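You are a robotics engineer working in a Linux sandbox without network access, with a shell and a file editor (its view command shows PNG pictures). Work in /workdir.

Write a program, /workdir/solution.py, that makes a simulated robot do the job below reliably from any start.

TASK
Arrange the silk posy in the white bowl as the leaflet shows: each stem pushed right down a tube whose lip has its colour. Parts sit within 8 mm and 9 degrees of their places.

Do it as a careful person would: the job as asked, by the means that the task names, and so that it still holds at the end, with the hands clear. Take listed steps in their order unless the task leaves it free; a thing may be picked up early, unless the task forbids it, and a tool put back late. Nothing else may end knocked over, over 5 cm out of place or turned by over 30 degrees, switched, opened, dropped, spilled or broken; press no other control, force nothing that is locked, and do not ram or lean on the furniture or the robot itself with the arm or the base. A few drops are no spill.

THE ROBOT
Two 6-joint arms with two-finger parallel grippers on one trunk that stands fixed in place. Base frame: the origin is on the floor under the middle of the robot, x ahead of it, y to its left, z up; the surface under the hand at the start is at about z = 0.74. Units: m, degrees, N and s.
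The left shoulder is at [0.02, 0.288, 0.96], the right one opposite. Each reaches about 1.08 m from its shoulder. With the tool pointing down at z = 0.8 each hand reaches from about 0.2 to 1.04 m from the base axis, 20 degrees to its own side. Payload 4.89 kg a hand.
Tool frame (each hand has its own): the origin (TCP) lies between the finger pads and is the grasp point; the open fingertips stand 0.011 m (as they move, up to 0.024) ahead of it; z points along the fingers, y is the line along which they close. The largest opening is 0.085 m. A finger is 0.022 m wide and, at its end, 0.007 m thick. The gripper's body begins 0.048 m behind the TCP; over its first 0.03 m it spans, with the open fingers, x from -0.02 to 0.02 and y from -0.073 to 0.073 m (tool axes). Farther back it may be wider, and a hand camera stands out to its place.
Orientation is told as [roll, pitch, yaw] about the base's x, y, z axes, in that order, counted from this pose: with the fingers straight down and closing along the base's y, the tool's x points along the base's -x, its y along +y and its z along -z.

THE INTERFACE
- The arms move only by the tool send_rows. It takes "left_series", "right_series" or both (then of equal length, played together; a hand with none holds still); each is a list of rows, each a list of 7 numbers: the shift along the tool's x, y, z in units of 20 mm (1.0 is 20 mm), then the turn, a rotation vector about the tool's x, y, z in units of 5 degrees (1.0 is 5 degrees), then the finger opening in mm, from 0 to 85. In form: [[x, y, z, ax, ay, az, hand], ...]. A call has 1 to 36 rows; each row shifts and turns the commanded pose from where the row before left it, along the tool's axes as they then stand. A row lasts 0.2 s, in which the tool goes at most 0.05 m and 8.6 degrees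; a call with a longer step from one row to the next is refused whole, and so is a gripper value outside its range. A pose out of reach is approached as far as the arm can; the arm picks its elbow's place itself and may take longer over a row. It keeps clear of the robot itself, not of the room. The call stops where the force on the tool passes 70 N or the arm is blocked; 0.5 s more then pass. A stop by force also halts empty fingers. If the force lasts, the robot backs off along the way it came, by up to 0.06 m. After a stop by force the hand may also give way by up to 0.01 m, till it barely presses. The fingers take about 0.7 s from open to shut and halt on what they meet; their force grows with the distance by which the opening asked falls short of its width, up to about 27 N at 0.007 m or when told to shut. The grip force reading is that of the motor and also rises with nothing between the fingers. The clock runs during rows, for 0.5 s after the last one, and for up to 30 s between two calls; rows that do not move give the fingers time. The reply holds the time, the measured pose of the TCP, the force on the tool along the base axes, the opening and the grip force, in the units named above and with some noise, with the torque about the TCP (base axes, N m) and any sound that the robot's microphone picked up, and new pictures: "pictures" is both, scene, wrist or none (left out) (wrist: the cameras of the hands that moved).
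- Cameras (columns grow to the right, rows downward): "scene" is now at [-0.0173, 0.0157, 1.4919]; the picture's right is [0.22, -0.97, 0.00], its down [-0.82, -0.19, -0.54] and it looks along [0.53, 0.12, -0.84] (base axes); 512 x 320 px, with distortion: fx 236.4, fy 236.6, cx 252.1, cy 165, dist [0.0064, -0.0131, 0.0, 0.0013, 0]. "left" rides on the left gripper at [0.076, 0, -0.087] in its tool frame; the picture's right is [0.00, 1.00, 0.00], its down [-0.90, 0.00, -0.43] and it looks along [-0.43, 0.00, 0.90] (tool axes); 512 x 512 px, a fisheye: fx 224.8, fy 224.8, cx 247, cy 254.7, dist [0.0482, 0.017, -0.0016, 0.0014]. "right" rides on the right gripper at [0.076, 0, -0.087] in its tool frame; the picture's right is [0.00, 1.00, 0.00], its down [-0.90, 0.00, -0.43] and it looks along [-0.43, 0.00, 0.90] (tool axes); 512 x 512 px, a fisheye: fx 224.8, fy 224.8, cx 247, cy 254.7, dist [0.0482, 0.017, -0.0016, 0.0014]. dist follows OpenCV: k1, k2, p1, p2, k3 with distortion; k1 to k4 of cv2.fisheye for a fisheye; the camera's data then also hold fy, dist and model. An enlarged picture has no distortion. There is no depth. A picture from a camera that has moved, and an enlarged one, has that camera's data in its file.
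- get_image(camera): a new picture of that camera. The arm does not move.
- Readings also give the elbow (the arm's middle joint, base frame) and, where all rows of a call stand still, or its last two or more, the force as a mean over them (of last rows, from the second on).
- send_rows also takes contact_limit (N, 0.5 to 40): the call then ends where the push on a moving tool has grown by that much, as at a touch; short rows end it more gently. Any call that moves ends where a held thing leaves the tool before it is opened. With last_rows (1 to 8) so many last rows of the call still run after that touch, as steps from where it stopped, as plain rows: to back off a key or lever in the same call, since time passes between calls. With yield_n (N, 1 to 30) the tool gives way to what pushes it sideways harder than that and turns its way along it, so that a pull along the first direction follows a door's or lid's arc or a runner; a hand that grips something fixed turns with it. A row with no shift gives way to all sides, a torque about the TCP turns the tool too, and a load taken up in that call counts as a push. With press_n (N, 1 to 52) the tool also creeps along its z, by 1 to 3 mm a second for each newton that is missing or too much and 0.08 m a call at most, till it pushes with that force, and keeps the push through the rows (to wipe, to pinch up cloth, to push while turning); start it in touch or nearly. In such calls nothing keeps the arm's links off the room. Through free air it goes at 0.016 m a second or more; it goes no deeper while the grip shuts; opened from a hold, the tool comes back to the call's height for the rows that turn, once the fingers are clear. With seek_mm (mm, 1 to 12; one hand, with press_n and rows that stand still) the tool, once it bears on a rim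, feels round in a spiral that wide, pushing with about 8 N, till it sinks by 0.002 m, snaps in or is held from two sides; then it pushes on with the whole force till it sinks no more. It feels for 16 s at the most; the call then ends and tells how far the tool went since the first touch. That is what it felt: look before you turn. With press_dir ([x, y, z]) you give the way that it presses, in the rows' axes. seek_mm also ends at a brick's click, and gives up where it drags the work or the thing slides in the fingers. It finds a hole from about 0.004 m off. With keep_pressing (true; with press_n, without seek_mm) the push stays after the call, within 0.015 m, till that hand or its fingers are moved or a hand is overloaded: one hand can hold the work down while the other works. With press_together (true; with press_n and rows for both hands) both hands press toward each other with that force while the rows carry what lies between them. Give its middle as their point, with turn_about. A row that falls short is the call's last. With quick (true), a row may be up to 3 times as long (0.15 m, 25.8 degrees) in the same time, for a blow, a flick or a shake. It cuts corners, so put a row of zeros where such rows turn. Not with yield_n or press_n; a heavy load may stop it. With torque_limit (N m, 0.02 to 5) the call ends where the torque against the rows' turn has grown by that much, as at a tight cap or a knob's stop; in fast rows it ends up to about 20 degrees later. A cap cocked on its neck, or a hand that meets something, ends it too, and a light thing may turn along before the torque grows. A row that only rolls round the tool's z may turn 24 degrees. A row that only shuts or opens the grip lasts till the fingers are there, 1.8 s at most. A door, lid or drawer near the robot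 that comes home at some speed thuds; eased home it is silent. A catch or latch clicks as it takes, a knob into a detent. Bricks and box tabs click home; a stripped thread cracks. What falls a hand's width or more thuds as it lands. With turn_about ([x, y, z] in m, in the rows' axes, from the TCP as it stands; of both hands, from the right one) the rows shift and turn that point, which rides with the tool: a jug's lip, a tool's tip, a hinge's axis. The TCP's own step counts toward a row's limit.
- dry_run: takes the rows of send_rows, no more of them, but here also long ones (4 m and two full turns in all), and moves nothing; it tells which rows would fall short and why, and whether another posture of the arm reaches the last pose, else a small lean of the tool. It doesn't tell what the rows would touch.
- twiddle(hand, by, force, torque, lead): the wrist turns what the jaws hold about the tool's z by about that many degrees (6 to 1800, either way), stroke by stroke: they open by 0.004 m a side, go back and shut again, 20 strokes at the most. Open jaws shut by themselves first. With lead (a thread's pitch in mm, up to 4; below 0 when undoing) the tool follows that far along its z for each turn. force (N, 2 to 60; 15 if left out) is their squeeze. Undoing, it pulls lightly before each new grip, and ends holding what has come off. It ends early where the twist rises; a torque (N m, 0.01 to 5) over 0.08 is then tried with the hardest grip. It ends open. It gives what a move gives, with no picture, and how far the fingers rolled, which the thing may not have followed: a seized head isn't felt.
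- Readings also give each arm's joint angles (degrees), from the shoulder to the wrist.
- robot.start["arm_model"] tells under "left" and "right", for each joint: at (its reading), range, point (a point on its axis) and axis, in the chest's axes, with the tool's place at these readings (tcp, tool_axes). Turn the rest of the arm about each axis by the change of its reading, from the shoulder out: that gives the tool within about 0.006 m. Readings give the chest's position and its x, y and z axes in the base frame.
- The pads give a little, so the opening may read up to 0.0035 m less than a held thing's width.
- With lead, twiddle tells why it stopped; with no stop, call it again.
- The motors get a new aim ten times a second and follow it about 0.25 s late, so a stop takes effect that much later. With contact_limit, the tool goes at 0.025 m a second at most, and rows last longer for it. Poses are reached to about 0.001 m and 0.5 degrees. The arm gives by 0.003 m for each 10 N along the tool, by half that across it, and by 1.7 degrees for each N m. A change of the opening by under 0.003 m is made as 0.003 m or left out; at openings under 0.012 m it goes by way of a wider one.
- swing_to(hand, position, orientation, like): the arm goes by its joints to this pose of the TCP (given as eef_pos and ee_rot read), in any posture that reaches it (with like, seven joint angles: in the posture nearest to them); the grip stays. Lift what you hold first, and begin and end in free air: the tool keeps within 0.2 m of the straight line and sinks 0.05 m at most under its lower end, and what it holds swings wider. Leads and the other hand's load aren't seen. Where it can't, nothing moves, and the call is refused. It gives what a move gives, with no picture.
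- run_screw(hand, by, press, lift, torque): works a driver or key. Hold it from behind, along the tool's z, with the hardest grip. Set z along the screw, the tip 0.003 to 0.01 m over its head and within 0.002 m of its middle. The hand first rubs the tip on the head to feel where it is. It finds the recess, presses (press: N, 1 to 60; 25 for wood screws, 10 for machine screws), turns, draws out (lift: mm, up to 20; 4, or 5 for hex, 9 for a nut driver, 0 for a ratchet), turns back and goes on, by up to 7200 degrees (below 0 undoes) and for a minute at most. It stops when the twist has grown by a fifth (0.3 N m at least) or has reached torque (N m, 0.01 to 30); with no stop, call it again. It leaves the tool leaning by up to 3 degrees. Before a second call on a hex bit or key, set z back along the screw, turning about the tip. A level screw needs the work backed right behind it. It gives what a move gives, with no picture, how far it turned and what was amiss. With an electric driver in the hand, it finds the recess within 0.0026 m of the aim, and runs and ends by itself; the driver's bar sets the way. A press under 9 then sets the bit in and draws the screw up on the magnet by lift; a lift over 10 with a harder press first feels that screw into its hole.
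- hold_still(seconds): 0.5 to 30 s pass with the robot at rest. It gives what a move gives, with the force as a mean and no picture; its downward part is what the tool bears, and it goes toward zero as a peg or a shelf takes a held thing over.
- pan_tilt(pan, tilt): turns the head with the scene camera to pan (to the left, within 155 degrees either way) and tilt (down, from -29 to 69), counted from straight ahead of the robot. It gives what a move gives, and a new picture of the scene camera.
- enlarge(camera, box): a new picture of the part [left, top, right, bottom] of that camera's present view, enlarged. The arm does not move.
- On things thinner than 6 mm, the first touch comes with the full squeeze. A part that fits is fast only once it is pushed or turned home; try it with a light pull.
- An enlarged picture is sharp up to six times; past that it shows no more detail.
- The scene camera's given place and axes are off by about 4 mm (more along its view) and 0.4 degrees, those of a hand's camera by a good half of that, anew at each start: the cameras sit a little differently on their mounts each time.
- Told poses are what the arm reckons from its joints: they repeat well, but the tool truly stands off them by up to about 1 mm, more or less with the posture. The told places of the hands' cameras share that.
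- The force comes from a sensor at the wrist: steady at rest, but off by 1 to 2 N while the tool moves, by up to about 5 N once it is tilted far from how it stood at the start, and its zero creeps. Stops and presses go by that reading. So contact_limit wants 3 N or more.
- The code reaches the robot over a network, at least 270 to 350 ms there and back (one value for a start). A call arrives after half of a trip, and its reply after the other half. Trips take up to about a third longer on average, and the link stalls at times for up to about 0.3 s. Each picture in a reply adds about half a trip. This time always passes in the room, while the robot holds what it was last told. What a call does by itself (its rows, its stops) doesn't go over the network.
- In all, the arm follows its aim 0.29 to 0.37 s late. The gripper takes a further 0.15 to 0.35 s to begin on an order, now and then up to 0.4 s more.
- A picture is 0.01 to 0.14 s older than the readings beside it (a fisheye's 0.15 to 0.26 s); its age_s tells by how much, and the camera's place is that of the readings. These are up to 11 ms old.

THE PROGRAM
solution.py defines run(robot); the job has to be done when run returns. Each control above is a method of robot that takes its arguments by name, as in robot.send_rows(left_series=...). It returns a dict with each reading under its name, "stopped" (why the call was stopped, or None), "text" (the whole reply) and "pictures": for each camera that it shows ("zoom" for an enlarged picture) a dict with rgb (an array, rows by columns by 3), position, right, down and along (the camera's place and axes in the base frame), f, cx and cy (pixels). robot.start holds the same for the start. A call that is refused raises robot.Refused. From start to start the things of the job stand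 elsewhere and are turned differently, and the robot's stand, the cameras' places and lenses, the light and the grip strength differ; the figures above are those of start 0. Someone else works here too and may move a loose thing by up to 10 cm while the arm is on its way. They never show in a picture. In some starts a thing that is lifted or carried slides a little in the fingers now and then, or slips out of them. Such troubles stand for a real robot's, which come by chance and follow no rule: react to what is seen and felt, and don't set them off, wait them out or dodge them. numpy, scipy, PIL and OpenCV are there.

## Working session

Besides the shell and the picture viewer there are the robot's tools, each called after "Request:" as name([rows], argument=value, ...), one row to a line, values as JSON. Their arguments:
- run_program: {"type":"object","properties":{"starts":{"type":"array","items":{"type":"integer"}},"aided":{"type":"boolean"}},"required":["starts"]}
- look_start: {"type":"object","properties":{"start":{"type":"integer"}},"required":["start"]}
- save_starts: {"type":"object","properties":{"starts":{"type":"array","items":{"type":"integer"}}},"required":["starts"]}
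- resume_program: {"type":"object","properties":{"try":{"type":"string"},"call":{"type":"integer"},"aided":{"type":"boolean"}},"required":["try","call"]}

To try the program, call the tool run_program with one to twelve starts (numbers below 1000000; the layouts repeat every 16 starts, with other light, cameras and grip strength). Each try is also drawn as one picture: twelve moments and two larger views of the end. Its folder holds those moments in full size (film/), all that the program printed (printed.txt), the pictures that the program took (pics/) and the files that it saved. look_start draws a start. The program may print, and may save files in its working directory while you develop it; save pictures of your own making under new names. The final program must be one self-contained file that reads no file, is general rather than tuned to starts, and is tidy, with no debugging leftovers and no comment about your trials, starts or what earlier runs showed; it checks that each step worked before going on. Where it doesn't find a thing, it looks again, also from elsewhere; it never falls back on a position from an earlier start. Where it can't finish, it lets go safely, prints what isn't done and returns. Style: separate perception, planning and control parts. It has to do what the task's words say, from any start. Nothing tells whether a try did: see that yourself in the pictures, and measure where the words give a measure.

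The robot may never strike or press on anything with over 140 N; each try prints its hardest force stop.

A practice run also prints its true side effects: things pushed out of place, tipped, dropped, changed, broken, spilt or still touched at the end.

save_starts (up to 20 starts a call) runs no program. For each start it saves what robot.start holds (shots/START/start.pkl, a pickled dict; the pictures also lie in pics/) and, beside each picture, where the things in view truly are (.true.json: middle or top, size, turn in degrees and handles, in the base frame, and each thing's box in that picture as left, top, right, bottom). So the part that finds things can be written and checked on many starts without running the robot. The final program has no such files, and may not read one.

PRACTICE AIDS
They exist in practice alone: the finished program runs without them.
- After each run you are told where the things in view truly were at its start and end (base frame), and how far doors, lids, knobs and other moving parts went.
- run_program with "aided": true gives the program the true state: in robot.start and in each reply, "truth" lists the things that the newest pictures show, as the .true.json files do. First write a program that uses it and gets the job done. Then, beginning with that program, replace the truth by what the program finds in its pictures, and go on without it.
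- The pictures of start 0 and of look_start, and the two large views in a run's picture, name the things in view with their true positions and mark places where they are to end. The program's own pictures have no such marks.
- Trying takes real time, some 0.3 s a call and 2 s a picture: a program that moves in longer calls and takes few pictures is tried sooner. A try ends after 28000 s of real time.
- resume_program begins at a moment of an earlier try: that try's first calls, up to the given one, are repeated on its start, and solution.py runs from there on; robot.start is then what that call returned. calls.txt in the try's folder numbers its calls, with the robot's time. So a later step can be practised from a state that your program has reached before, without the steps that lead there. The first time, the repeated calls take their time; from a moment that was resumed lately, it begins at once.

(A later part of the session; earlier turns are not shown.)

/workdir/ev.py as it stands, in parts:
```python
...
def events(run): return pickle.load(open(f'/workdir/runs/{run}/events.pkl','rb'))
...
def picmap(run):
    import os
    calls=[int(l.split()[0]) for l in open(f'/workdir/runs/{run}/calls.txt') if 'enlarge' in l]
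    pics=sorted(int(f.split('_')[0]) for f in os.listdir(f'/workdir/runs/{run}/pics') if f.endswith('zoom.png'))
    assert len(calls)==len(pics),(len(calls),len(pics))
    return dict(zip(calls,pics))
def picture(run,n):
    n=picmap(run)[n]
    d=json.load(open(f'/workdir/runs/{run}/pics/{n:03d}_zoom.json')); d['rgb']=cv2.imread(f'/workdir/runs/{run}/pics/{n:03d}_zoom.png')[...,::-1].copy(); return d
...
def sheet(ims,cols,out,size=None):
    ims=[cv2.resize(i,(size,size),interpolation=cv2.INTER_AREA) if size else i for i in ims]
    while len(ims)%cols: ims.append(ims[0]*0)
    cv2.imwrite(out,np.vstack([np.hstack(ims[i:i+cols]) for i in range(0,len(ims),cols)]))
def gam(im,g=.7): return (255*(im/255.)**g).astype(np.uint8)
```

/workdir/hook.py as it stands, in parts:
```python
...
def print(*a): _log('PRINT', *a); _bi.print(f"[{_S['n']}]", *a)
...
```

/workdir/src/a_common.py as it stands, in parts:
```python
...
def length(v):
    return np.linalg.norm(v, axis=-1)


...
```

Request:
run_program(starts=[17,18,23,24,25,26,29,27], aided=true)

```text
start 17: the program ran to its end; ended at 1996 s after 941 calls; force stops 0; side effects: ps cream3 on the floor; picture: runs/016_start17/film.png
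truly, at the start (base frame, m): posy bowl middle [0.518, 0.148, 0.779], turned -88.0 degrees; leaf sprig middle [0.336, 0.268, 0.75], turned 122.0 degrees; leaf sprig middle [0.352, 0.105, 0.75], turned -74.0 degrees; leaf sprig middle [0.345, 0.437, 0.75], turned -174.0 degrees; leaf sprig middle [0.394, -0.268, 0.75], turned 20.0 degrees; lavender stem middle [0.391, 0.394, 0.808], turned -90.0 degrees; lavender stem middle [0.436, -0.178, 0.808], turned 2.0 degrees; lavender stem middle [0.463, 0.544, 0.808], turned 90.0 degrees; lavender stem middle [0.501, -0.027, 0.808], turned -178.0 degrees; cream rose middle [0.552, 0.289, 0.752], turned 117.0 degrees; cream rose middle [0.364, 0.021, 0.751], turned -6.0 degrees; cream rose middle [0.339, 0.569, 0.75], turned -61.0 degrees; cream rose middle [0.319, -0.153, 0.752], turned -17.0 degrees; pink rose middle [0.694, 0.473, 0.752], turned 163.0 degrees; pink rose middle [0.549, 0.015, 0.751], turned 77.0 degrees; pink rose middle [0.376, 0.635, 0.752], turned 120.0 degrees
truly, at the end (base frame, m): posy bowl middle [0.518, 0.148, 0.779], turned -88.0 degrees; leaf sprig middle [0.524, 0.067, 0.836], turned -17.0 degrees; leaf sprig middle [0.512, 0.231, 0.835], turned 151.0 degrees; leaf sprig middle [0.436, 0.142, 0.836], turned -109.0 degrees; leaf sprig middle [0.6, 0.154, 0.836], turned 74.0 degrees; lavender stem middle [0.58, 0.215, 0.834], turned 71.0 degrees; lavender stem middle [0.586, 0.087, 0.834], turned -33.0 degrees; lavender stem middle [0.451, 0.209, 0.834], turned 93.0 degrees; lavender stem middle [0.457, 0.081, 0.834], turned -73.0 degrees; cream rose middle [0.477, 0.105, 0.844], turned -92.0 degrees; cream rose middle [0.559, 0.192, 0.844], turned -133.0 degrees; cream rose middle [0.562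, 0.108, 0.844], turned -41.0 degrees; cream rose middle [0.447, -0.359, 0.011], turned 33.0 degrees; pink rose middle [0.521, 0.109, 0.856], turned -31.0 degrees; pink rose middle [0.479, 0.147, 0.856], turned -5.0 degrees; pink rose middle [0.558, 0.149, 0.856], turned 86.0 degrees
[422] Looking again: the cream rose is no longer where it was.
[488] Looking again: no cream rose is to be had.
[514] Looking again: no cream rose is to be had.
[540] Looking again: no cream rose is to be had.
[566] Looking again: no cream rose is to be had.
[592] Looking again: no cream rose is to be had.
[618] Looking again: no cream rose is to be had.
[644] Looking again: no cream rose is to be had.
[670] Looking again: no cream rose is to be had.
[747] Looking again: the right hand has not got the pink rose.
done True
filled 16 t 1995.5 real 1984 cpu 124 MB 392

start 18: the program ran to its end; ended at 1976 s after 843 calls; force stops 0; side effects: none; picture: runs/016_start18/film.png
truly, at the start (base frame, m): posy bowl middle [0.553, 0.174, 0.779], turned -90.0 degrees; leaf sprig middle [0.695, 0.235, 0.75], turned 84.0 degrees; leaf sprig middle [0.7, -0.122, 0.752], turned 137.0 degrees; leaf sprig middle [0.482, 0.646, 0.75], turned 59.0 degrees; leaf sprig middle [0.404, -0.31, 0.75], turned 21.0 degrees; lavender stem middle [0.441, 0.394, 0.808], turned -90.0 degrees; lavender stem middle [0.442, -0.195, 0.808], turned 0.0 degrees; lavender stem middle [0.513, 0.544, 0.808], turned 90.0 degrees; lavender stem middle [0.512, -0.047, 0.808], turned 180.0 degrees; cream rose middle [0.695, 0.401, 0.751], turned -84.0 degrees; cream rose middle [0.623, -0.041, 0.751], turned 11.0 degrees; cream rose middle [0.402, 0.166, 0.751], turned -165.0 degrees; cream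 rose middle [0.698, 0.075, 0.751], turned 9.0 degrees; pink rose middle [0.585, 0.304, 0.751], turned -65.0 degrees; pink rose middle [0.416, -0.023, 0.752], turned 140.0 degrees; pink rose middle [0.469, 0.31, 0.751], turned -75.0 degrees
truly, at the end (base frame, m): posy bowl middle [0.553, 0.174, 0.779], turned -90.0 degrees; leaf sprig middle [0.55, 0.256, 0.836], turned 157.0 degrees; leaf sprig middle [0.555, 0.092, 0.836], turned -12.0 degrees; leaf sprig middle [0.472, 0.171, 0.836], turned -94.0 degrees; leaf sprig middle [0.636, 0.177, 0.835], turned 59.0 degrees; lavender stem middle [0.489, 0.238, 0.834], turned 137.0 degrees; lavender stem middle [0.617, 0.109, 0.834], turned 0.0 degrees; lavender stem middle [0.618, 0.238, 0.834], turned 36.0 degrees; lavender stem middle [0.489, 0.11, 0.834], turned -114.0 degrees; cream rose middle [0.595, 0.131, 0.844], turned 176.0 degrees; cream rose middle [0.51, 0.216, 0.844], turned -85.0 degrees; cream rose middle [0.511, 0.132, 0.844], turned -2.0 degrees; cream rose middle [0.595, 0.216, 0.844], turned -118.0 degrees; pink rose middle [0.553, 0.135, 0.856], turned -26.0 degrees; pink rose middle [0.593, 0.175, 0.856], turned -127.0 degrees; pink rose middle [0.553, 0.214, 0.856], turned -179.0 degrees
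[85] Looking again: the leaf sprig has slipped out of the left hand.
[501] Looking again: the pink rose has slipped out of the left hand.
[664] Looking again: the right hand cannot bring the pink rose to a tube.
done True
filled 17 t 1976.3 real 2034 cpu 142 MB 392

start 23: the program ran to its end; ended at 1642 s after 700 calls; force stops 0; side effects: none; picture: runs/016_start23/film.png
truly, at the start (base frame, m): posy bowl middle [0.57, 0.149, 0.779], turned -81.0 degrees; leaf sprig middle [0.711, 0.554, 0.752], turned -164.0 degrees; leaf sprig middle [0.375, -0.263, 0.75], turned -126.0 degrees; leaf sprig middle [0.393, 0.285, 0.75], turned 64.0 degrees; leaf sprig middle [0.45, -0.318, 0.75], turned 154.0 degrees; lavender stem middle [0.391, 0.394, 0.808], turned -90.0 degrees; lavender stem middle [0.42, -0.237, 0.808], turned 5.0 degrees; lavender stem middle [0.463, 0.544, 0.808], turned 90.0 degrees; lavender stem middle [0.476, -0.084, 0.808], turned -177.0 degrees; cream rose middle [0.456, 0.317, 0.751], turned 97.0 degrees; cream rose middle [0.511, -0.075, 0.78], turned -25.0 degrees; cream rose middle [0.328, 0.541, 0.751], turned -3.0 degrees; cream rose middle [0.389, 0.088, 0.752], turned 116.0 degrees; pink rose middle [0.498, 0.231, 0.751], turned 160.0 degrees; pink rose middle [0.323, -0.023, 0.751], turned -2.0 degrees; pink rose middle [0.626, 0.289, 0.752], turned -80.0 degrees
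truly, at the end (base frame, m): posy bowl middle [0.569, 0.148, 0.779], turned -82.0 degrees; leaf sprig middle [0.555, 0.228, 0.836], turned -178.0 degrees; leaf sprig middle [0.488, 0.134, 0.836], turned -96.0 degrees; leaf sprig middle [0.65, 0.162, 0.836], turned 76.0 degrees; leaf sprig middle [0.578, 0.066, 0.836], turned -149.0 degrees; lavender stem middle [0.642, 0.093, 0.834], turned -39.0 degrees; lavender stem middle [0.623, 0.221, 0.834], turned 76.0 degrees; lavender stem middle [0.496, 0.202, 0.834], turned 151.0 degrees; lavender stem middle [0.514, 0.075, 0.834], turned 174.0 degrees; cream rose middle [0.605, 0.195, 0.844], turned 45.0 degrees; cream rose middle [0.521, 0.183, 0.844], turned -157.0 degrees; cream rose middle [0.533, 0.1, 0.844], turned -85.0 degrees; cream rose middle [0.616, 0.112, 0.844], turned 124.0 degrees; pink rose middle [0.608, 0.153, 0.856], turned -133.0 degrees; pink rose middle [0.575, 0.109, 0.856], turned 152.0 degrees; pink rose middle [0.529, 0.143, 0.856], turned 133.0 degrees
done True
filled 17 t 1642.0 real 1704 cpu 78 MB 392

start 24: the program ran to its end; ended at 1634 s after 667 calls; force stops 0; side effects: none; picture: runs/016_start24/film.png
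truly, at the start (base frame, m): posy bowl middle [0.57, 0.075, 0.779], turned -38.0 degrees; leaf sprig middle [0.623, 0.233, 0.75], turned -142.0 degrees; leaf sprig middle [0.459, -0.343, 0.75], turned -39.0 degrees; leaf sprig middle [0.675, 0.362, 0.75], turned 30.0 degrees; leaf sprig middle [0.377, -0.251, 0.75], turned -58.0 degrees; lavender stem middle [0.441, 0.344, 0.808], turned -90.0 degrees; lavender stem middle [0.442, -0.245, 0.808], turned 0.0 degrees; lavender stem middle [0.513, 0.494, 0.808], turned 90.0 degrees; lavender stem middle [0.512, -0.097, 0.808], turned 180.0 degrees; cream rose middle [0.467, 0.235, 0.752], turned -50.0 degrees; cream rose middle [0.483, -0.274, 0.751], turned 107.0 degrees; cream rose middle [0.366, 0.494, 0.751], turned 162.0 degrees; cream rose middle [0.638, -0.241, 0.752], turned -3.0 degrees; pink rose middle [0.499, 0.532, 0.769], turned 85.0 degrees; pink rose middle [0.377, -0.126, 0.752], turned -158.0 degrees; pink rose middle [0.374, 0.38, 0.752], turned 0.0 degrees
truly, at the end (base frame, m): posy bowl middle [0.57, 0.075, 0.779], turned -38.0 degrees; leaf sprig middle [0.636, 0.027, 0.836], turned 30.0 degrees; leaf sprig middle [0.522, 0.009, 0.836], turned -44.0 degrees; leaf sprig middle [0.618, 0.141, 0.836], turned 122.0 degrees; leaf sprig middle [0.504, 0.123, 0.836], turned -150.0 degrees; lavender stem middle [0.559, 0.165, 0.834], turned 96.0 degrees; lavender stem middle [0.48, 0.064, 0.834], turned -122.0 degrees; lavender stem middle [0.66, 0.086, 0.834], turned -3.0 degrees; lavender stem middle [0.582, -0.015, 0.834], turned -73.0 degrees; cream rose middle [0.629, 0.082, 0.844], turned 50.0 degrees; cream rose middle [0.511, 0.067, 0.844], turned -150.0 degrees; cream rose middle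 [0.578, 0.016, 0.844], turned -79.0 degrees; cream rose middle [0.563, 0.134, 0.844], turned -100.0 degrees; pink rose middle [0.539, 0.099, 0.856], turned -20.0 degrees; pink rose middle [0.602, 0.051, 0.856], turned -164.0 degrees; pink rose middle [0.595, 0.106, 0.856], turned 44.0 degrees
done True
filled 17 t 1633.5 real 1644 cpu 44 MB 392

start 25: the program ran to its end; ended at 1623 s after 669 calls; force stops 0; side effects: none; picture: runs/016_start25/film.png
truly, at the start (base frame, m): posy bowl middle [0.566, 0.154, 0.779], turned -96.0 degrees; leaf sprig middle [0.529, 0.332, 0.751], turned -124.0 degrees; leaf sprig middle [0.624, -0.07, 0.75], turned -57.0 degrees; leaf sprig middle [0.413, 0.643, 0.75], turned 66.0 degrees; leaf sprig middle [0.384, -0.313, 0.75], turned 54.0 degrees; lavender stem middle [0.391, 0.394, 0.808], turned -90.0 degrees; lavender stem middle [0.392, -0.195, 0.808], turned 0.0 degrees; lavender stem middle [0.463, 0.544, 0.808], turned 90.0 degrees; lavender stem middle [0.462, -0.047, 0.808], turned 180.0 degrees; cream rose middle [0.368, 0.274, 0.751], turned -169.0 degrees; cream rose middle [0.413, 0.057, 0.752], turned 177.0 degrees; cream rose middle [0.552, 0.487, 0.777], turned 116.0 degrees; cream rose middle [0.58, 0.024, 0.752], turned 93.0 degrees; pink rose middle [0.346, 0.354, 0.75], turned 91.0 degrees; pink rose middle [0.334, -0.024, 0.752], turned -155.0 degrees; pink rose middle [0.391, 0.169, 0.752], turned -106.0 degrees
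truly, at the end (base frame, m): posy bowl middle [0.566, 0.154, 0.779], turned -96.0 degrees; leaf sprig middle [0.56, 0.072, 0.836], turned -25.0 degrees; leaf sprig middle [0.484, 0.16, 0.836], turned -116.0 degrees; leaf sprig middle [0.572, 0.236, 0.836], turned 153.0 degrees; leaf sprig middle [0.648, 0.149, 0.836], turned 60.0 degrees; lavender stem middle [0.637, 0.211, 0.834], turned 84.0 degrees; lavender stem middle [0.495, 0.097, 0.834], turned -57.0 degrees; lavender stem middle [0.508, 0.224, 0.834], turned -96.0 degrees; lavender stem middle [0.624, 0.084, 0.834], turned -41.0 degrees; cream rose middle [0.612, 0.192, 0.844], turned 41.0 degrees; cream rose middle [0.604, 0.108, 0.844], turned 98.0 degrees; cream rose middle [0.519, 0.117, 0.843], turned -16.0 degrees; cream rose middle [0.528, 0.2, 0.844], turned -128.0 degrees; pink rose middle [0.563, 0.115, 0.856], turned -42.0 degrees; pink rose middle [0.605, 0.15, 0.856], turned -140.0 degrees; pink rose middle [0.527, 0.158, 0.856], turned 107.0 degrees
done True
filled 17 t 1622.5 real 1661 cpu 58 MB 392

start 26: the program ran to its end; ended at 1203 s after 493 calls; force stops 0; side effects: ps cream0 is still touched; picture: runs/016_start26/film.png
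truly, at the start (base frame, m): posy bowl middle [0.571, 0.142, 0.779], turned -86.0 degrees; leaf sprig middle [0.669, 0.336, 0.75], turned 9.0 degrees; leaf sprig middle [0.54, -0.025, 0.75], turned -102.0 degrees; leaf sprig middle [0.705, 0.505, 0.75], turned 12.0 degrees; leaf sprig middle [0.427, -0.358, 0.75], turned -162.0 degrees; lavender stem middle [0.441, 0.344, 0.808], turned -90.0 degrees; lavender stem middle [0.442, -0.245, 0.808], turned 0.0 degrees; lavender stem middle [0.513, 0.494, 0.808], turned 90.0 degrees; lavender stem middle [0.512, -0.097, 0.808], turned 180.0 degrees; cream rose middle [0.426, 0.15, 0.751], turned 7.0 degrees; cream rose middle [0.353, -0.023, 0.751], turned 174.0 degrees; cream rose middle [0.378, 0.31, 0.752], turned 26.0 degrees; cream rose middle [0.662, -0.051, 0.752], turned 1.0 degrees; pink rose middle [0.444, 0.591, 0.752], turned 126.0 degrees; pink rose middle [0.454, -0.041, 0.769], turned 98.0 degrees; pink rose middle [0.404, 0.427, 0.752], turned -177.0 degrees
truly, at the end (base frame, m): posy bowl middle [0.571, 0.14, 0.779], turned -88.0 degrees; leaf sprig middle [0.565, 0.222, 0.835], turned 151.0 degrees; leaf sprig middle [0.489, 0.134, 0.836], turned -109.0 degrees; leaf sprig middle [0.577, 0.058, 0.836], turned -17.0 degrees; leaf sprig middle [0.653, 0.146, 0.836], turned 70.0 degrees; lavender stem middle [0.51, 0.073, 0.834], turned -132.0 degrees; lavender stem middle [0.638, 0.078, 0.834], turned 35.0 degrees; lavender stem middle [0.504, 0.202, 0.834], turned 128.0 degrees; lavender stem middle [0.633, 0.207, 0.834], turned 84.0 degrees; cream rose middle [0.426, 0.15, 0.751], turned 6.0 degrees; cream rose middle [0.615, 0.1, 0.844], turned 96.0 degrees; cream rose middle [0.527, 0.18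, 0.844], turned -44.0 degrees; cream rose middle [0.611, 0.184, 0.844], turned -133.0 degrees; pink rose middle [0.445, 0.589, 0.751], turned 126.0 degrees; pink rose middle [0.673, -0.332, 0.751], turned -26.0 degrees; pink rose middle [0.405, 0.428, 0.752], turned -177.0 degrees
[493] Looking again: the cream rose has slipped out of the left hand.
[493] Looking again: there is no free way for the left hand.
[493] Looking again: there is no free way for the left hand.
[493] Looking again: there is no free way for the left hand.
[493] Looking again: there is no free way for the left hand.
[493] Looking again: there is no free way for the left hand.
[493] Looking again: there is no free way for the left hand.
[493] Looking again: there is no free way for the left hand.
[493] Looking again: there is no free way for the left hand.
[493] Looking again: there is no free way for the left hand.
[493] Looking again: there is no free way for the left hand.
[493] Looking again: there is no free way for the left hand.
[493] Looking again: there is no free way for the left hand.
[493] Looking again: there is no free way for the left hand.
[493] Looking again: there is no free way for the left hand.
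[493] Looking again: there is no free way for the left hand.
[493] Looking again: there is no free way for the left hand.
[493] Looking again: there is no free way for the left hand.
[493] Looking again: there is no free way for the left hand.
[493] Looking again: there is no free way for the left hand.
[493] Looking again: there is no free way for the left hand.
[493] Looking again: there is no free way for the left hand.
[493] Looking again: there is no free way for the left hand.
[493] Looking again: there is no free way for the left hand.
[493] Looking again: there is no free way for the left hand.
[493] Looking again: there is no free way for the left hand.
[493] Looking again: there is no free way for the left hand.
[493] Looking again: there is no free way for the left hand.
[493] Looking again: there is no free way for the left hand.
[493] Looking again: there is no free way for the left hand.
[493] Looking again: there is no free way for the left hand.
[493] Looking again: there is no free way for the left hand.
done False
[493] While withdrawing: there is no free way for the left hand.
filled 11 t 1202.4 real 1254 cpu 83 MB 393

start 29: the program ran to its end; ended at 1474 s after 628 calls; force stops 0; side effects: none; picture: runs/016_start29/film.png
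truly, at the start (base frame, m): posy bowl middle [0.589, 0.112, 0.779], turned 156.0 degrees; leaf sprig middle [0.417, 0.578, 0.75], turned 50.0 degrees; leaf sprig middle [0.351, 0.037, 0.75], turned 27.0 degrees; leaf sprig middle [0.603, 0.358, 0.75], turned 140.0 degrees; leaf sprig middle [0.626, -0.077, 0.752], turned -42.0 degrees; lavender stem middle [0.391, 0.344, 0.808], turned -90.0 degrees; lavender stem middle [0.364, -0.293, 0.808], turned 2.0 degrees; lavender stem middle [0.463, 0.494, 0.808], turned 90.0 degrees; lavender stem middle [0.429, -0.143, 0.808], turned -178.0 degrees; cream rose middle [0.532, 0.265, 0.759], turned 7.0 degrees; cream rose middle [0.343, -0.096, 0.751], turned 137.0 degrees; cream rose middle [0.534, 0.417, 0.81], turned -25.0 degrees; cream rose middle [0.379, -0.025, 0.751], turned 123.0 degrees; pink rose middle [0.642, 0.331, 0.752], turned 165.0 degrees; pink rose middle [0.619, -0.184, 0.752], turned 54.0 degrees; pink rose middle [0.406, 0.142, 0.752], turned -117.0 degrees
truly, at the end (base frame, m): posy bowl middle [0.589, 0.112, 0.779], turned 157.0 degrees; leaf sprig middle [0.667, 0.082, 0.838], turned 47.0 degrees; leaf sprig middle [0.624, 0.187, 0.836], turned 0.0 degrees; leaf sprig middle [0.514, 0.147, 0.835], turned 104.0 degrees; leaf sprig middle [0.559, 0.036, 0.836], turned -30.0 degrees; lavender stem middle [0.673, 0.147, 0.834], turned 32.0 degrees; lavender stem middle [0.622, 0.028, 0.834], turned 15.0 degrees; lavender stem middle [0.556, 0.197, 0.834], turned 102.0 degrees; lavender stem middle [0.505, 0.078, 0.834], turned 81.0 degrees; cream rose middle [0.533, 0.09, 0.844], turned -162.0 degrees; cream rose middle [0.644, 0.134, 0.844], turned -125.0 degrees; cream rose middle [0.612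, 0.057, 0.844], turned 26.0 degrees; cream rose middle [0.566, 0.168, 0.844], turned -60.0 degrees; pink rose middle [0.573, 0.076, 0.856], turned -29.0 degrees; pink rose middle [0.604, 0.149, 0.856], turned -61.0 degrees; pink rose middle [0.625, 0.096, 0.856], turned -163.0 degrees
done True
filled 17 t 1473.9 real 1534 cpu 46 MB 392

start 27: the program ran to its end; ended at 3044 s after 1208 calls; force stops 0; side effects: ps block a tipped; ps cream1 on the floor; picture: runs/016_start27/film.png
truly, at the start (base frame, m): posy bowl middle [0.503, 0.174, 0.779], turned -90.0 degrees; leaf sprig middle [0.619, 0.611, 0.75], turned -15.0 degrees; leaf sprig middle [0.601, 0.059, 0.75], turned -43.0 degrees; leaf sprig middle [0.604, 0.328, 0.75], turned -26.0 degrees; leaf sprig middle [0.391, -0.285, 0.75], turned -98.0 degrees; lavender stem middle [0.391, 0.394, 0.808], turned -90.0 degrees; lavender stem middle [0.392, -0.195, 0.808], turned 0.0 degrees; lavender stem middle [0.463, 0.544, 0.808], turned 90.0 degrees; lavender stem middle [0.462, -0.047, 0.808], turned 180.0 degrees; cream rose middle [0.606, 0.374, 0.751], turned 162.0 degrees; cream rose middle [0.378, 0.1, 0.751], turned 14.0 degrees; cream rose middle [0.339, 0.423, 0.752], turned -14.0 degrees; cream rose middle [0.33, -0.069, 0.752], turned 7.0 degrees; pink rose middle [0.466, 0.309, 0.752], turned 73.0 degrees; pink rose middle [0.488, 0.044, 0.751], turned 88.0 degrees; pink rose middle [0.479, 0.672, 0.751], turned 155.0 degrees
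truly, at the end (base frame, m): posy bowl middle [0.572, 0.052, 0.779], turned -50.0 degrees; leaf sprig middle [0.627, -0.01, 0.835], turned 9.0 degrees; leaf sprig middle [0.635, 0.106, 0.835], turned 84.0 degrees; leaf sprig middle [0.508, 0.001, 0.836], turned 137.0 degrees; leaf sprig middle [0.519, 0.111, 0.838], turned -94.0 degrees; lavender stem middle [0.579, 0.142, 0.834], turned 95.0 degrees; lavender stem middle [0.564, -0.039, 0.834], turned 103.0 degrees; lavender stem middle [0.554, -0.051, 0.789], turned 136.0 degrees; lavender stem middle [0.662, 0.043, 0.834], turned 81.0 degrees; cream rose middle [0.631, 0.046, 0.844], turned 28.0 degrees; cream rose middle [0.121, 0.382, 0.011], turned -173.0 degrees; cream rose middle [0.566, -0.008, 0.844], turned -55.0 degrees; cream rose middle [0.326, -0.105, 0.751], turned 0.0 degrees; pink rose middle [0.597, 0.021, 0.856], turned -95.0 degrees; pink rose middle [0.52, 0.009, 0.751], turned -145.0 degrees; pink rose middle [0.602, 0.077, 0.856], turned -6.0 degrees
[215] Looking again: the lavender stem has slipped out of the left hand.
[253] Looking again: the right hand has not got the lavender stem.
[340] Looking again: no lavender stem is to be had.
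[366] Looking again: no lavender stem is to be had.
[392] Looking again: no lavender stem is to be had.
[418] Looking again: no lavender stem is to be had.
[444] Looking again: no lavender stem is to be had.
[470] Looking again: no lavender stem is to be had.
[496] Looking again: no lavender stem is to be had.
[522] Looking again: no lavender stem is to be had.
[624] Looking again: no cream rose is to be had.
[650] Looking again: no cream rose is to be had.
[676] Looking again: no cream rose is to be had.
[702] Looking again: no cream rose is to be had.
[728] Looking again: no cream rose is to be had.
[754] Looking again: no cream rose is to be had.
[780] Looking again: no cream rose is to be had.
[806] Looking again: no cream rose is to be had.
[949] Looking again: no pink rose is to be had.
[974] Looking again: no pink rose is to be had.
[1000] Looking again: no pink rose is to be had.
[1026] Looking again: no pink rose is to be had.
[1052] Looking again: no pink rose is to be had.
[1078] Looking again: no pink rose is to be had.
[1104] Looking again: no pink rose is to be had.
[1130] Looking again: no pink rose is to be had.
done True
filled 13 t 3043.5 real 3353 cpu 909 MB 392
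```

```bash
cd /workdir; sort -k2 -n /tmp/mem.txt | tail -2; grep -n -B14 -A8 "no longer where" runs/016_start17/dev.txt | cut -c1-220; grep -h "cream rose \[" runs/016_start17/dev.txt | cut -c1-200
```

```text
20:51:32 2718 24
20:51:22 2742 24
168-[ 394  924.7]   hold left pl 51.9 sl 81.6 side 1.2 at [-0.8, 0.4, 17.2] score 0.76 gap 0.0048
169-[ 394  924.7] GRIP right cream rose [0.522 0.361 0.969] pl 109.2 sl 28.0 side -0.0 at [0.8, -0.0, 11.6] score 0.76 gap 0.062 cost 0.0 tilt 37
170-[ 397  932.1]   feel right False left 0.8  [-1.1, 0.2, 0.8] 0.0624
171-[ 398  934.3]   got True 0.04
172-[ 403  940.9]   held score 0.76 dtip [0.8, -0.3, -0.4] dhead [-0.7, 1.2, 1.4] truth-me [-0.0, 0.1, -1.5] along -1.1
173-[ 403  940.9]   hold right pl 108.9 sl 26.8 side 0.2 at [2.6, 0.4, 10.7] score 0.76 gap 0.04
174-[ 404  946.2] INSERT right (11, 180)
175-[ 408  951.9]   bowl ([0.4, 1.3], -0.0) [15]
176-[ 409  955.3]   feel right False left 0.4 tip off 0.5 [0.0, -0.1, -0.2] 0.04
177-[ 410  957.0]   pre tip off 0.4
178-[ 411  961.1]   feel right False left 1.1 tip off 0.9 [0.1, -0.1, 0.1] 0.04
179-[ 413  965.4]   feel right True left 7.5 tip off 1.2 [0.0, -0.1, -0.8] 0.04
180-[ 416  970.1]   inserted True 10
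181-[ 422  981.4]   stem cream rose [ 0.302 -0.2    0.752] NONE
182:[ 422  981.4] PRINT Looking again: the cream rose is no longer where it was.
183-[ 448 1019.1]   bowl ([0.1, 0.1], 0.3) [0, 0, 10, 7, 0, 0, 0, 8, 15, 14, 6, 0]
184-[ 448 1019.1] STOCK [0.5185 0.149  2.4175] blocks 2 crea 0.64 pink 0.72 pink 0.63 pink 0.62 pink 0.58 red  0.68
185-[ 456 1040.5]   stem cream rose [0.595 0.312 0.758] score 0.86 dtip [-1.1, -0.2, 1.1] dhead [-0.6, -1.5, 2.0] z [3.4, 20.5] truth-me [0.3, 0.0, -1.0] along 0.1
186-[ 456 1040.5] GRIP left cream rose [0.595 0.31  0.76 ] pl 53.6 sl 70.0 side 0.0 at [-3.4, 0.0, 21.3] score 0.64 gap 0.014 cost 3.4 tilt 22
187-[ 459 1049.3]   feel left False left 0.5  [-0.2, 0.2, 0.7] 0.014
188-[ 460 1051.3]   got True 0.0044
189-[ 461 1054.0]   feel left False left 0.7 tip off 0.6 [-0.1, 0.3, -1.3] 0.0044
190-[ 466 1066.4]   held score 0.74 dtip [0.4, -0.3, -0.2] dhead [-0.5, 0.2, 0.4] truth-me [-0.1, 0.1, -1.6] along -1.1
[ 345  805.7]   stem cream rose [ 0.356 -0.027  0.753] score 0.90 dtip [0.6, 2.4, 0.0] dhead [1.3, 2.8, 4.8] z [2.3, 18.1] truth-me [-0.6, -1.9, -0.2] along 1.9
[ 345  805.7] GRIP right cream rose [ 0.357 -0.024  0.758] pl 60.9 sl 82.0 side 0.0 at [-0.9, -0.0, 18.4] score 0.75 gap 0.02 cost 0.6 tilt 0
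[ 355  832.3] GRIP left cream rose [ 0.522 -0.118  0.911] pl 109.2 sl 28.0 side 0.0 at [0.8, 0.0, 11.6] score 0.81 gap 0.062 cost 0.0 tilt 33
[ 383  890.9]   stem cream rose [0.297 0.545 0.759] score 0.90 dtip [-0.3, -0.5, 0.6] dhead [-0.8, -0.4, -1.5] z [2.9, 17.5] truth-me [0.8, 0.4, -1.1] along -1.0
[ 383  890.9] GRIP left cream rose [0.296 0.545 0.757] pl 50.9 sl 82.0 side 0.0 at [-0.9, 0.0, 18.4] score 0.76 gap 0.02 cost 0.9 tilt 0
[ 394  924.7] GRIP right cream rose [0.522 0.361 0.969] pl 109.2 sl 28.0 side -0.0 at [0.8, -0.0, 11.6] score 0.76 gap 0.062 cost 0.0 tilt 37
[ 422  981.4]   stem cream rose [ 0.302 -0.2    0.752] NONE
[ 456 1040.5]   stem cream rose [0.595 0.312 0.758] score 0.86 dtip [-1.1, -0.2, 1.1] dhead [-0.6, -1.5, 2.0] z [3.4, 20.5] truth-me [0.3, 0.0, -1.0] along 0.1
[ 456 1040.5] GRIP left cream rose [0.595 0.31  0.76 ] pl 53.6 sl 70.0 side 0.0 at [-3.4, 0.0, 21.3] score 0.64 gap 0.014 cost 3.4 tilt 22
[ 466 1066.4] GRIP right cream rose [0.521 0.36  0.971] pl 109.2 sl 28.0 side 0.0 at [0.8, 0.0, 11.6] score 0.74 gap 0.062 cost 0.0 tilt 46
```

```bash
cd /workdir && grep -n -B22 -A2 "has slipped" runs/016_start26/dev.txt | cut -c1-220; grep -n -B12 -A6 "has slipped" runs/016_start27/dev.txt | cut -c1-220
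```

```text
193-[ 446 1085.4] GRIP left cream rose [0.356 0.025 0.76 ] pl 60.6 sl 82.0 side 0.0 at [-0.6, 0.0, 15.9] score 0.74 gap 0.02 cost 0.3 tilt 1
194-[ 449 1093.2]   feel left False left 1.6  [-0.7, 0.9, 0.7] 0.0204
195-[ 450 1095.2]   got True 0.0043
196-[ 451 1097.9]   feel left False left 0.6 tip off 0.3 [-0.8, 0.2, 0.1] 0.0043
197-[ 456 1111.6]   held score 0.77 dtip [-0.5, -0.9, -0.0] dhead [-0.5, -1.6, -0.9] truth-me [-0.2, 1.2, -0.8] along -1.5
198-[ 456 1111.6]   hold left pl 58.6 sl 82.4 side -0.3 at [-0.7, -0.1, 17.1] score 0.77 gap 0.0043
199-[ 456 1111.6] GRIP right cream rose [ 0.52  -0.182  0.91 ] pl 109.2 sl 28.0 side 0.0 at [0.8, 0.0, 11.6] score 0.77 gap 0.062 cost 0.0 tilt 33
200-[ 459 1119.4]   feel right False left 1.2  [1.6, -2.0, 0.7] 0.0624
201-[ 460 1121.6]   got True 0.0396
202-[ 465 1128.1]   held score 0.75 dtip [-0.0, 0.9, -1.1] dhead [0.4, 0.6, -1.4] truth-me [-0.1, 0.5, -0.0] along -0.4
203-[ 465 1128.1]   hold right pl 111.6 sl 27.9 side 0.4 at [0.1, 0.3, 12.0] score 0.75 gap 0.0396
204-[ 466 1134.1] INSERT right (11, 180)
205-[ 470 1140.5]   bowl ([0.5, 0.2], 0.1) [15]
206-[ 471 1143.8]   feel right False left 0.4 tip off 0.4 [0.6, -0.3, 0.3] 0.0396
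207-[ 472 1145.6]   pre tip off 1.1
208-[ 473 1149.7]   feel right False left 0.5 tip off 0.3 [0.5, -0.2, 0.5] 0.0396
209-[ 475 1154.2]   feel right True left 7.1 tip off 0.5 [0.7, -0.4, 0.5] 0.0396
210-[ 478 1158.9]   inserted True 11
211-[ 487 1185.6]   stem cream rose [0.431 0.102 0.76 ] score 0.84 dtip [-0.3, 1.1, -1.5] dhead [-0.7, 1.1, -1.0] z [2.3, 19.1] truth-me [-0.1, -1.0, -0.8] along 0.8
212-[ 487 1185.6] GRIP left cream rose [0.43  0.103 0.759] pl 49.3 sl 94.0 side 0.0 at [0.7, 0.0, 22.4] score 0.78 gap 0.02 cost 2.0 tilt 16
213-[ 490 1197.8]   feel left False left 0.8  [-2.7, 0.5, 0.3] 0.0204
214-[ 491 1199.8]   got True 0.0032
215:[ 493 1202.4] PRINT Looking again: the cream rose has slipped out of the left hand.
216-[ 493 1202.4] PRINT Looking again: there is no free way for the left hand.
217-[ 493 1202.4] PRINT Looking again: there is no free way for the left hand.
69-[ 191  437.4]   feel left False left 0.7 tip off 0.5 [0.5, 0.5, 1.2] 0.0156
70-[ 192  439.2]   pre tip off 0.8
71-[ 193  443.4]   feel left False left 0.6 tip off 0.8 [0.3, 1.8, 0.9] 0.0156
72-[ 195  447.6]   feel left True left 7.2 tip off 0.4 [0.1, 1.8, 0.9] 0.0156
73-[ 198  452.3]   inserted True 5
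74-[ 204  466.2]   stem lavender stem [0.462 0.543 0.842] score 0.67 dtip [0.3, 1.9, 1.2] dhead [3.6, 1.6, 1.1] z [8.0, 102.9] truth-me [-1.1, -0.0, 0.6] along 0.5
75-[ 204  466.2] GRIP left lavender stem [0.466 0.545 0.843] pl 93.4 sl 38.0 side 0.0 at [1.0, -0.0, 11.2] score 0.53 gap 0.035 cost 1.3 tilt 36
76-[ 209  477.8]   feel left False left 0.6  [0.7, 0.4, 1.6] 0.035
77-[ 210  480.0]   got True 0.0156
78-[ 211  482.8]   feel left False left 0.4 tip off 0.4 [0.6, -0.3, -3.9] 0.0152
79-[ 214  491.1]    stop: stopped in row 3 (left hand): the held thing left the tool; the commanded pose is now the measured one
80-[ 215  492.5]    TEXT  0.0], [0.0, 0.0, 1.0]] head pan, tilt: [17.4, 55.8] heard: thud, thud
81:[ 215  492.5] PRINT Looking again: the lavender stem has slipped out of the left hand.
82-[ 241  531.9]   bowl ([0.5, -0.1], -0.1) [0, 0, 0, 0, 0, 0, 0, 6, 15, 17, 17, 3]
83-[ 241  531.9] STOCK [ 0.5716  0.0508 40.0083] blocks 0 lave 0.44 crea 0.77 crea 0.63 pink 0.72 pink 0.69 pink 0.64 pink 0.55 red  0.74
84-[ 249  557.8]   stem lavender stem [ 0.527 -0.073  0.783] score 0.56 dtip [-16.0, 3.8, -21.8] dhead [-2.4, -0.3, -5.5] z [2.3, 38.0] truth-me [11.9, -4.4, 24.3] along 6.7
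85-[ 249  557.8]   stem pink rose [ 0.558 -0.037  0.762] score 0.72 dtip [-1.3, 1.5, 0.7] dhead [-0.0, 2.3, -1.4] z [3.0, 21.1] truth-me [0.7, 0.3, -2.0] along -0.1
86-[ 249  557.8] GRIP right lavender stem [ 0.524 -0.073  0.778] pl 93.4 sl 38.0 side -0.0 at [1.0, 0.0, 11.2] score 0.44 gap 0.035 cost 3.1 tilt 30
87-[ 252  566.5]   feel right True left 27.7  [-1.0, -1.0, 0.7] 0.035
```

```bash
cd /workdir && export OMP_NUM_THREADS=1 && sed -n 204,217p runs/016_start27/calls.txt; for r in runs/012_start* runs/016_start*; do grep -A3 "GRIP.*lavender" $r/dev.txt | grep -A1 "got True" | grep feel | sed -E 's/.*(left [0-9.]+ tip off [0-9.]+ \[.*\]).*/\1/' | grep -o "\[.*\]" | tr '\n' ' '; echo $r; done; python3 - <<'E'
from ev import *
run='016_start27'
ns=[n for n in picmap(run) if 199<=n<=241]; print(ns)
ims=[gam(picture(run,n)['rgb'][...,::-1]) for n in ns[:3]+ns[3:9]]
sheet(ims,3,'v/a.png',420)
E
```

```text
204 466.6 s enlarge
205 468.8 s send_rows
206 471.0 s send_rows
207 472.9 s send_rows
208 474.3 s send_rows
209 477.8 s send_rows
210 480.0 s send_rows
211 482.8 s send_rows
212 485.1 s send_rows
213 489.6 s send_rows
214 491.1 s send_rows
215 492.5 s send_rows
216 495.1 s send_rows
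217 499.3 s send_rows
runs/012_start0
[0.6, -0.8, -1.2] [1.0, 0.2, -0.7] [-1.5, -3.2, -2.1] [2.6, 4.7, 0.7] runs/012_start11
[-1.0, -0.7, -0.6] [0.6, 0.5, 0.6] [0.0, 0.4, 0.3] [-0.2, 0.3, -2.1] runs/012_start14
runs/012_start15
[1.3, 0.3, -0.6] [1.2, 0.2, -1.4] [0.4, -1.2, 2.5] [-0.6, 0.5, -1.0] [0.5, 0.2, -0.3] runs/012_start3
[0.0, -0.7, -0.2] [0.3, 0.9, 0.2] [1.3, -0.1, -0.2] [1.0, -0.3, -1.1] runs/012_start6
[0.3, 0.7, -0.1] [-0.7, -0.7, -0.5] [2.0, -0.7, -1.1] [0.3, 1.0, -0.1] runs/016_start17
[0.9, -0.5, 1.0] [0.0, 0.0, -0.1] [2.7, 0.5, -0.3] [-2.9, -0.2, -0.8] runs/016_start18
[0.1, -2.2, -1.4] [0.9, -0.5, -0.3] [0.3, 1.9, -1.6] [-0.9, 0.3, -0.8] [-0.2, 1.1, 0.9] runs/016_start23
[1.1, 0.3, -0.4] [-2.2, -0.6, 0.0] [-1.1, 0.3, 0.6] [1.7, -2.5, 0.5] runs/016_start24
[-1.7, 0.3, -1.3] [0.7, 0.2, -0.5] [-0.7, -0.1, -1.3] [1.5, 0.6, -0.3] runs/016_start25
[1.1, -0.9, -1.2] [0.3, -0.3, 0.1] [0.2, 0.4, -0.8] [2.1, 0.9, -3.3] [-1.9, 0.7, 1.4] runs/016_start26
[-1.5, 1.9, -0.4] [0.6, -0.3, -3.9] [0.9, 0.7, 1.0] [1.3, -3.1, 0.4] runs/016_start27
[0.8, 1.4, -0.4] [-2.3, 0.9, -0.5] [-2.1, 1.2, -0.5] [-3.0, -0.3, -2.1] runs/016_start29
[200, 202, 204, 218, 220, 222, 224, 226, 228, 231, 233, 235, 237, 239, 241]
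```

View /workdir/v/a.png

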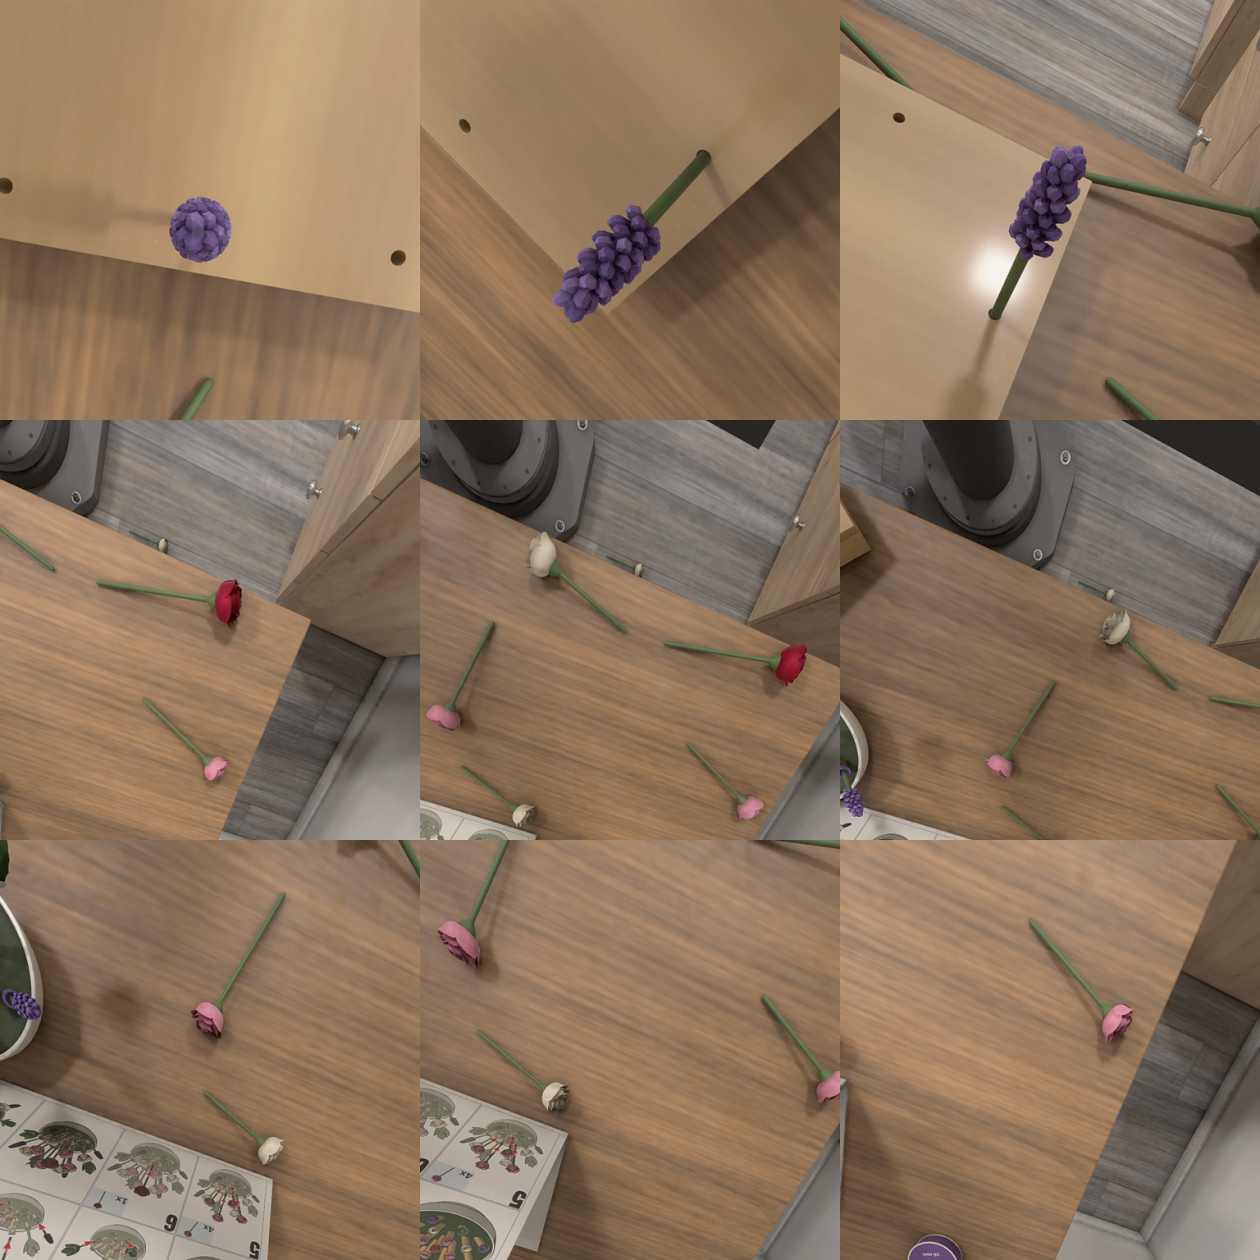

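```bash
cd /workdir && export OMP_NUM_THREADS=1 && cat > hist.py <<'E'
from ev import *
run,name=sys.argv[1:3]; p=np.array(eval(sys.argv[3])); last=None
for e in events(run):
    if e['tag']=='look':
        ts=[t['centre'] for t in e['truth'] if t['name'].startswith(name) and length(np.array(t['centre'][:2])-p)<.12]
        if ts!=last: print(e['n'],e['side'],ts)
        last=ts
E
python3 hist.py 016_start17 cream "[.32,-.17]" | head -40; grep -n "GRIP\|PUT\|PRINT" runs/016_start17/dev.txt | head -24 | cut -c1-170
```

```text
28 right [[0.319, -0.153, 0.752]]
77 left []
4:[  49  100.0] GRIP left pink rose [0.606 0.003 0.759] pl 72.2 sl 70.0 side 0.0 at [-2.1, 0.0, 17.7] score 0.63 gap 0.01 cost 2.4 tilt 13
8:[  55  114.6] PUT DOWN left
12:[  68  146.8] GRIP right leaf sprig [ 0.406 -0.298  0.758] pl 51.7 sl 64.0 side -0.0 at [-3.3, -0.0, 18.9] score 0.74 gap 0.02 cost 0.9 tilt 17
27:[  96  220.6] GRIP left leaf sprig [0.32  0.095 0.757] pl 51.7 sl 64.0 side -0.0 at [-3.3, 0.0, 18.9] score 0.72 gap 0.02 cost 1.2 tilt 17
41:[ 125  292.3] GRIP left leaf sprig [0.364 0.286 0.759] pl 51.7 sl 64.0 side -0.0 at [-3.3, -0.0, 18.9] score 0.76 gap 0.02 cost 0.9 tilt 16
73:[ 193  434.4] GRIP left leaf sprig [0.342 0.47  0.76 ] pl 51.7 sl 64.0 side 0.0 at [-3.3, 0.0, 18.9] score 0.75 gap 0.01 cost 3.4 tilt 16
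87:[ 224  509.1] GRIP left lavender stem [0.391 0.392 0.843] pl 93.4 sl 38.0 side 0.0 at [1.0, 0.0, 11.2] score 0.50 gap 0.035 cost 1.3 tilt 37
101:[ 256  587.4] GRIP right lavender stem [ 0.437 -0.177  0.843] pl 93.4 sl 38.0 side 0.0 at [1.0, 0.0, 11.2] score 0.53 gap 0.035 cost 1.4 tilt 37
115:[ 286  660.1] GRIP left lavender stem [0.462 0.546 0.843] pl 93.4 sl 38.0 side -0.0 at [1.0, -0.0, 11.2] score 0.53 gap 0.035 cost 1.2 tilt 35
130:[ 315  732.3] GRIP right lavender stem [ 0.501 -0.026  0.843] pl 93.4 sl 38.0 side -0.0 at [1.0, -0.0, 11.2] score 0.50 gap 0.035 cost 1.3 tilt 37
144:[ 345  805.7] GRIP right cream rose [ 0.357 -0.024  0.758] pl 60.9 sl 82.0 side 0.0 at [-0.9, -0.0, 18.4] score 0.75 gap 0.02 cost 0.6 tilt 0
150:[ 355  832.3] GRIP left cream rose [ 0.522 -0.118  0.911] pl 109.2 sl 28.0 side 0.0 at [0.8, 0.0, 11.6] score 0.81 gap 0.062 cost 0.0 tilt 33
163:[ 383  890.9] GRIP left cream rose [0.296 0.545 0.757] pl 50.9 sl 82.0 side 0.0 at [-0.9, 0.0, 18.4] score 0.76 gap 0.02 cost 0.9 tilt 0
169:[ 394  924.7] GRIP right cream rose [0.522 0.361 0.969] pl 109.2 sl 28.0 side -0.0 at [0.8, -0.0, 11.6] score 0.76 gap 0.062 cost 0.0 tilt 37
182:[ 422  981.4] PRINT Looking again: the cream rose is no longer where it was.
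186:[ 456 1040.5] GRIP left cream rose [0.595 0.31  0.76 ] pl 53.6 sl 70.0 side 0.0 at [-3.4, 0.0, 21.3] score 0.64 gap 0.014 cost 3.4 tilt 22
192:[ 466 1066.4] GRIP right cream rose [0.521 0.36  0.971] pl 109.2 sl 28.0 side 0.0 at [0.8, 0.0, 11.6] score 0.74 gap 0.062 cost 0.0 tilt 46
204:[ 488 1112.7] PRINT Looking again: no cream rose is to be had.
207:[ 514 1152.3] PRINT Looking again: no cream rose is to be had.
210:[ 540 1195.4] PRINT Looking again: no cream rose is to be had.
213:[ 566 1239.0] PRINT Looking again: no cream rose is to be had.
216:[ 592 1282.9] PRINT Looking again: no cream rose is to be had.
219:[ 618 1325.7] PRINT Looking again: no cream rose is to be had.
222:[ 644 1369.7] PRINT Looking again: no cream rose is to be had.
```

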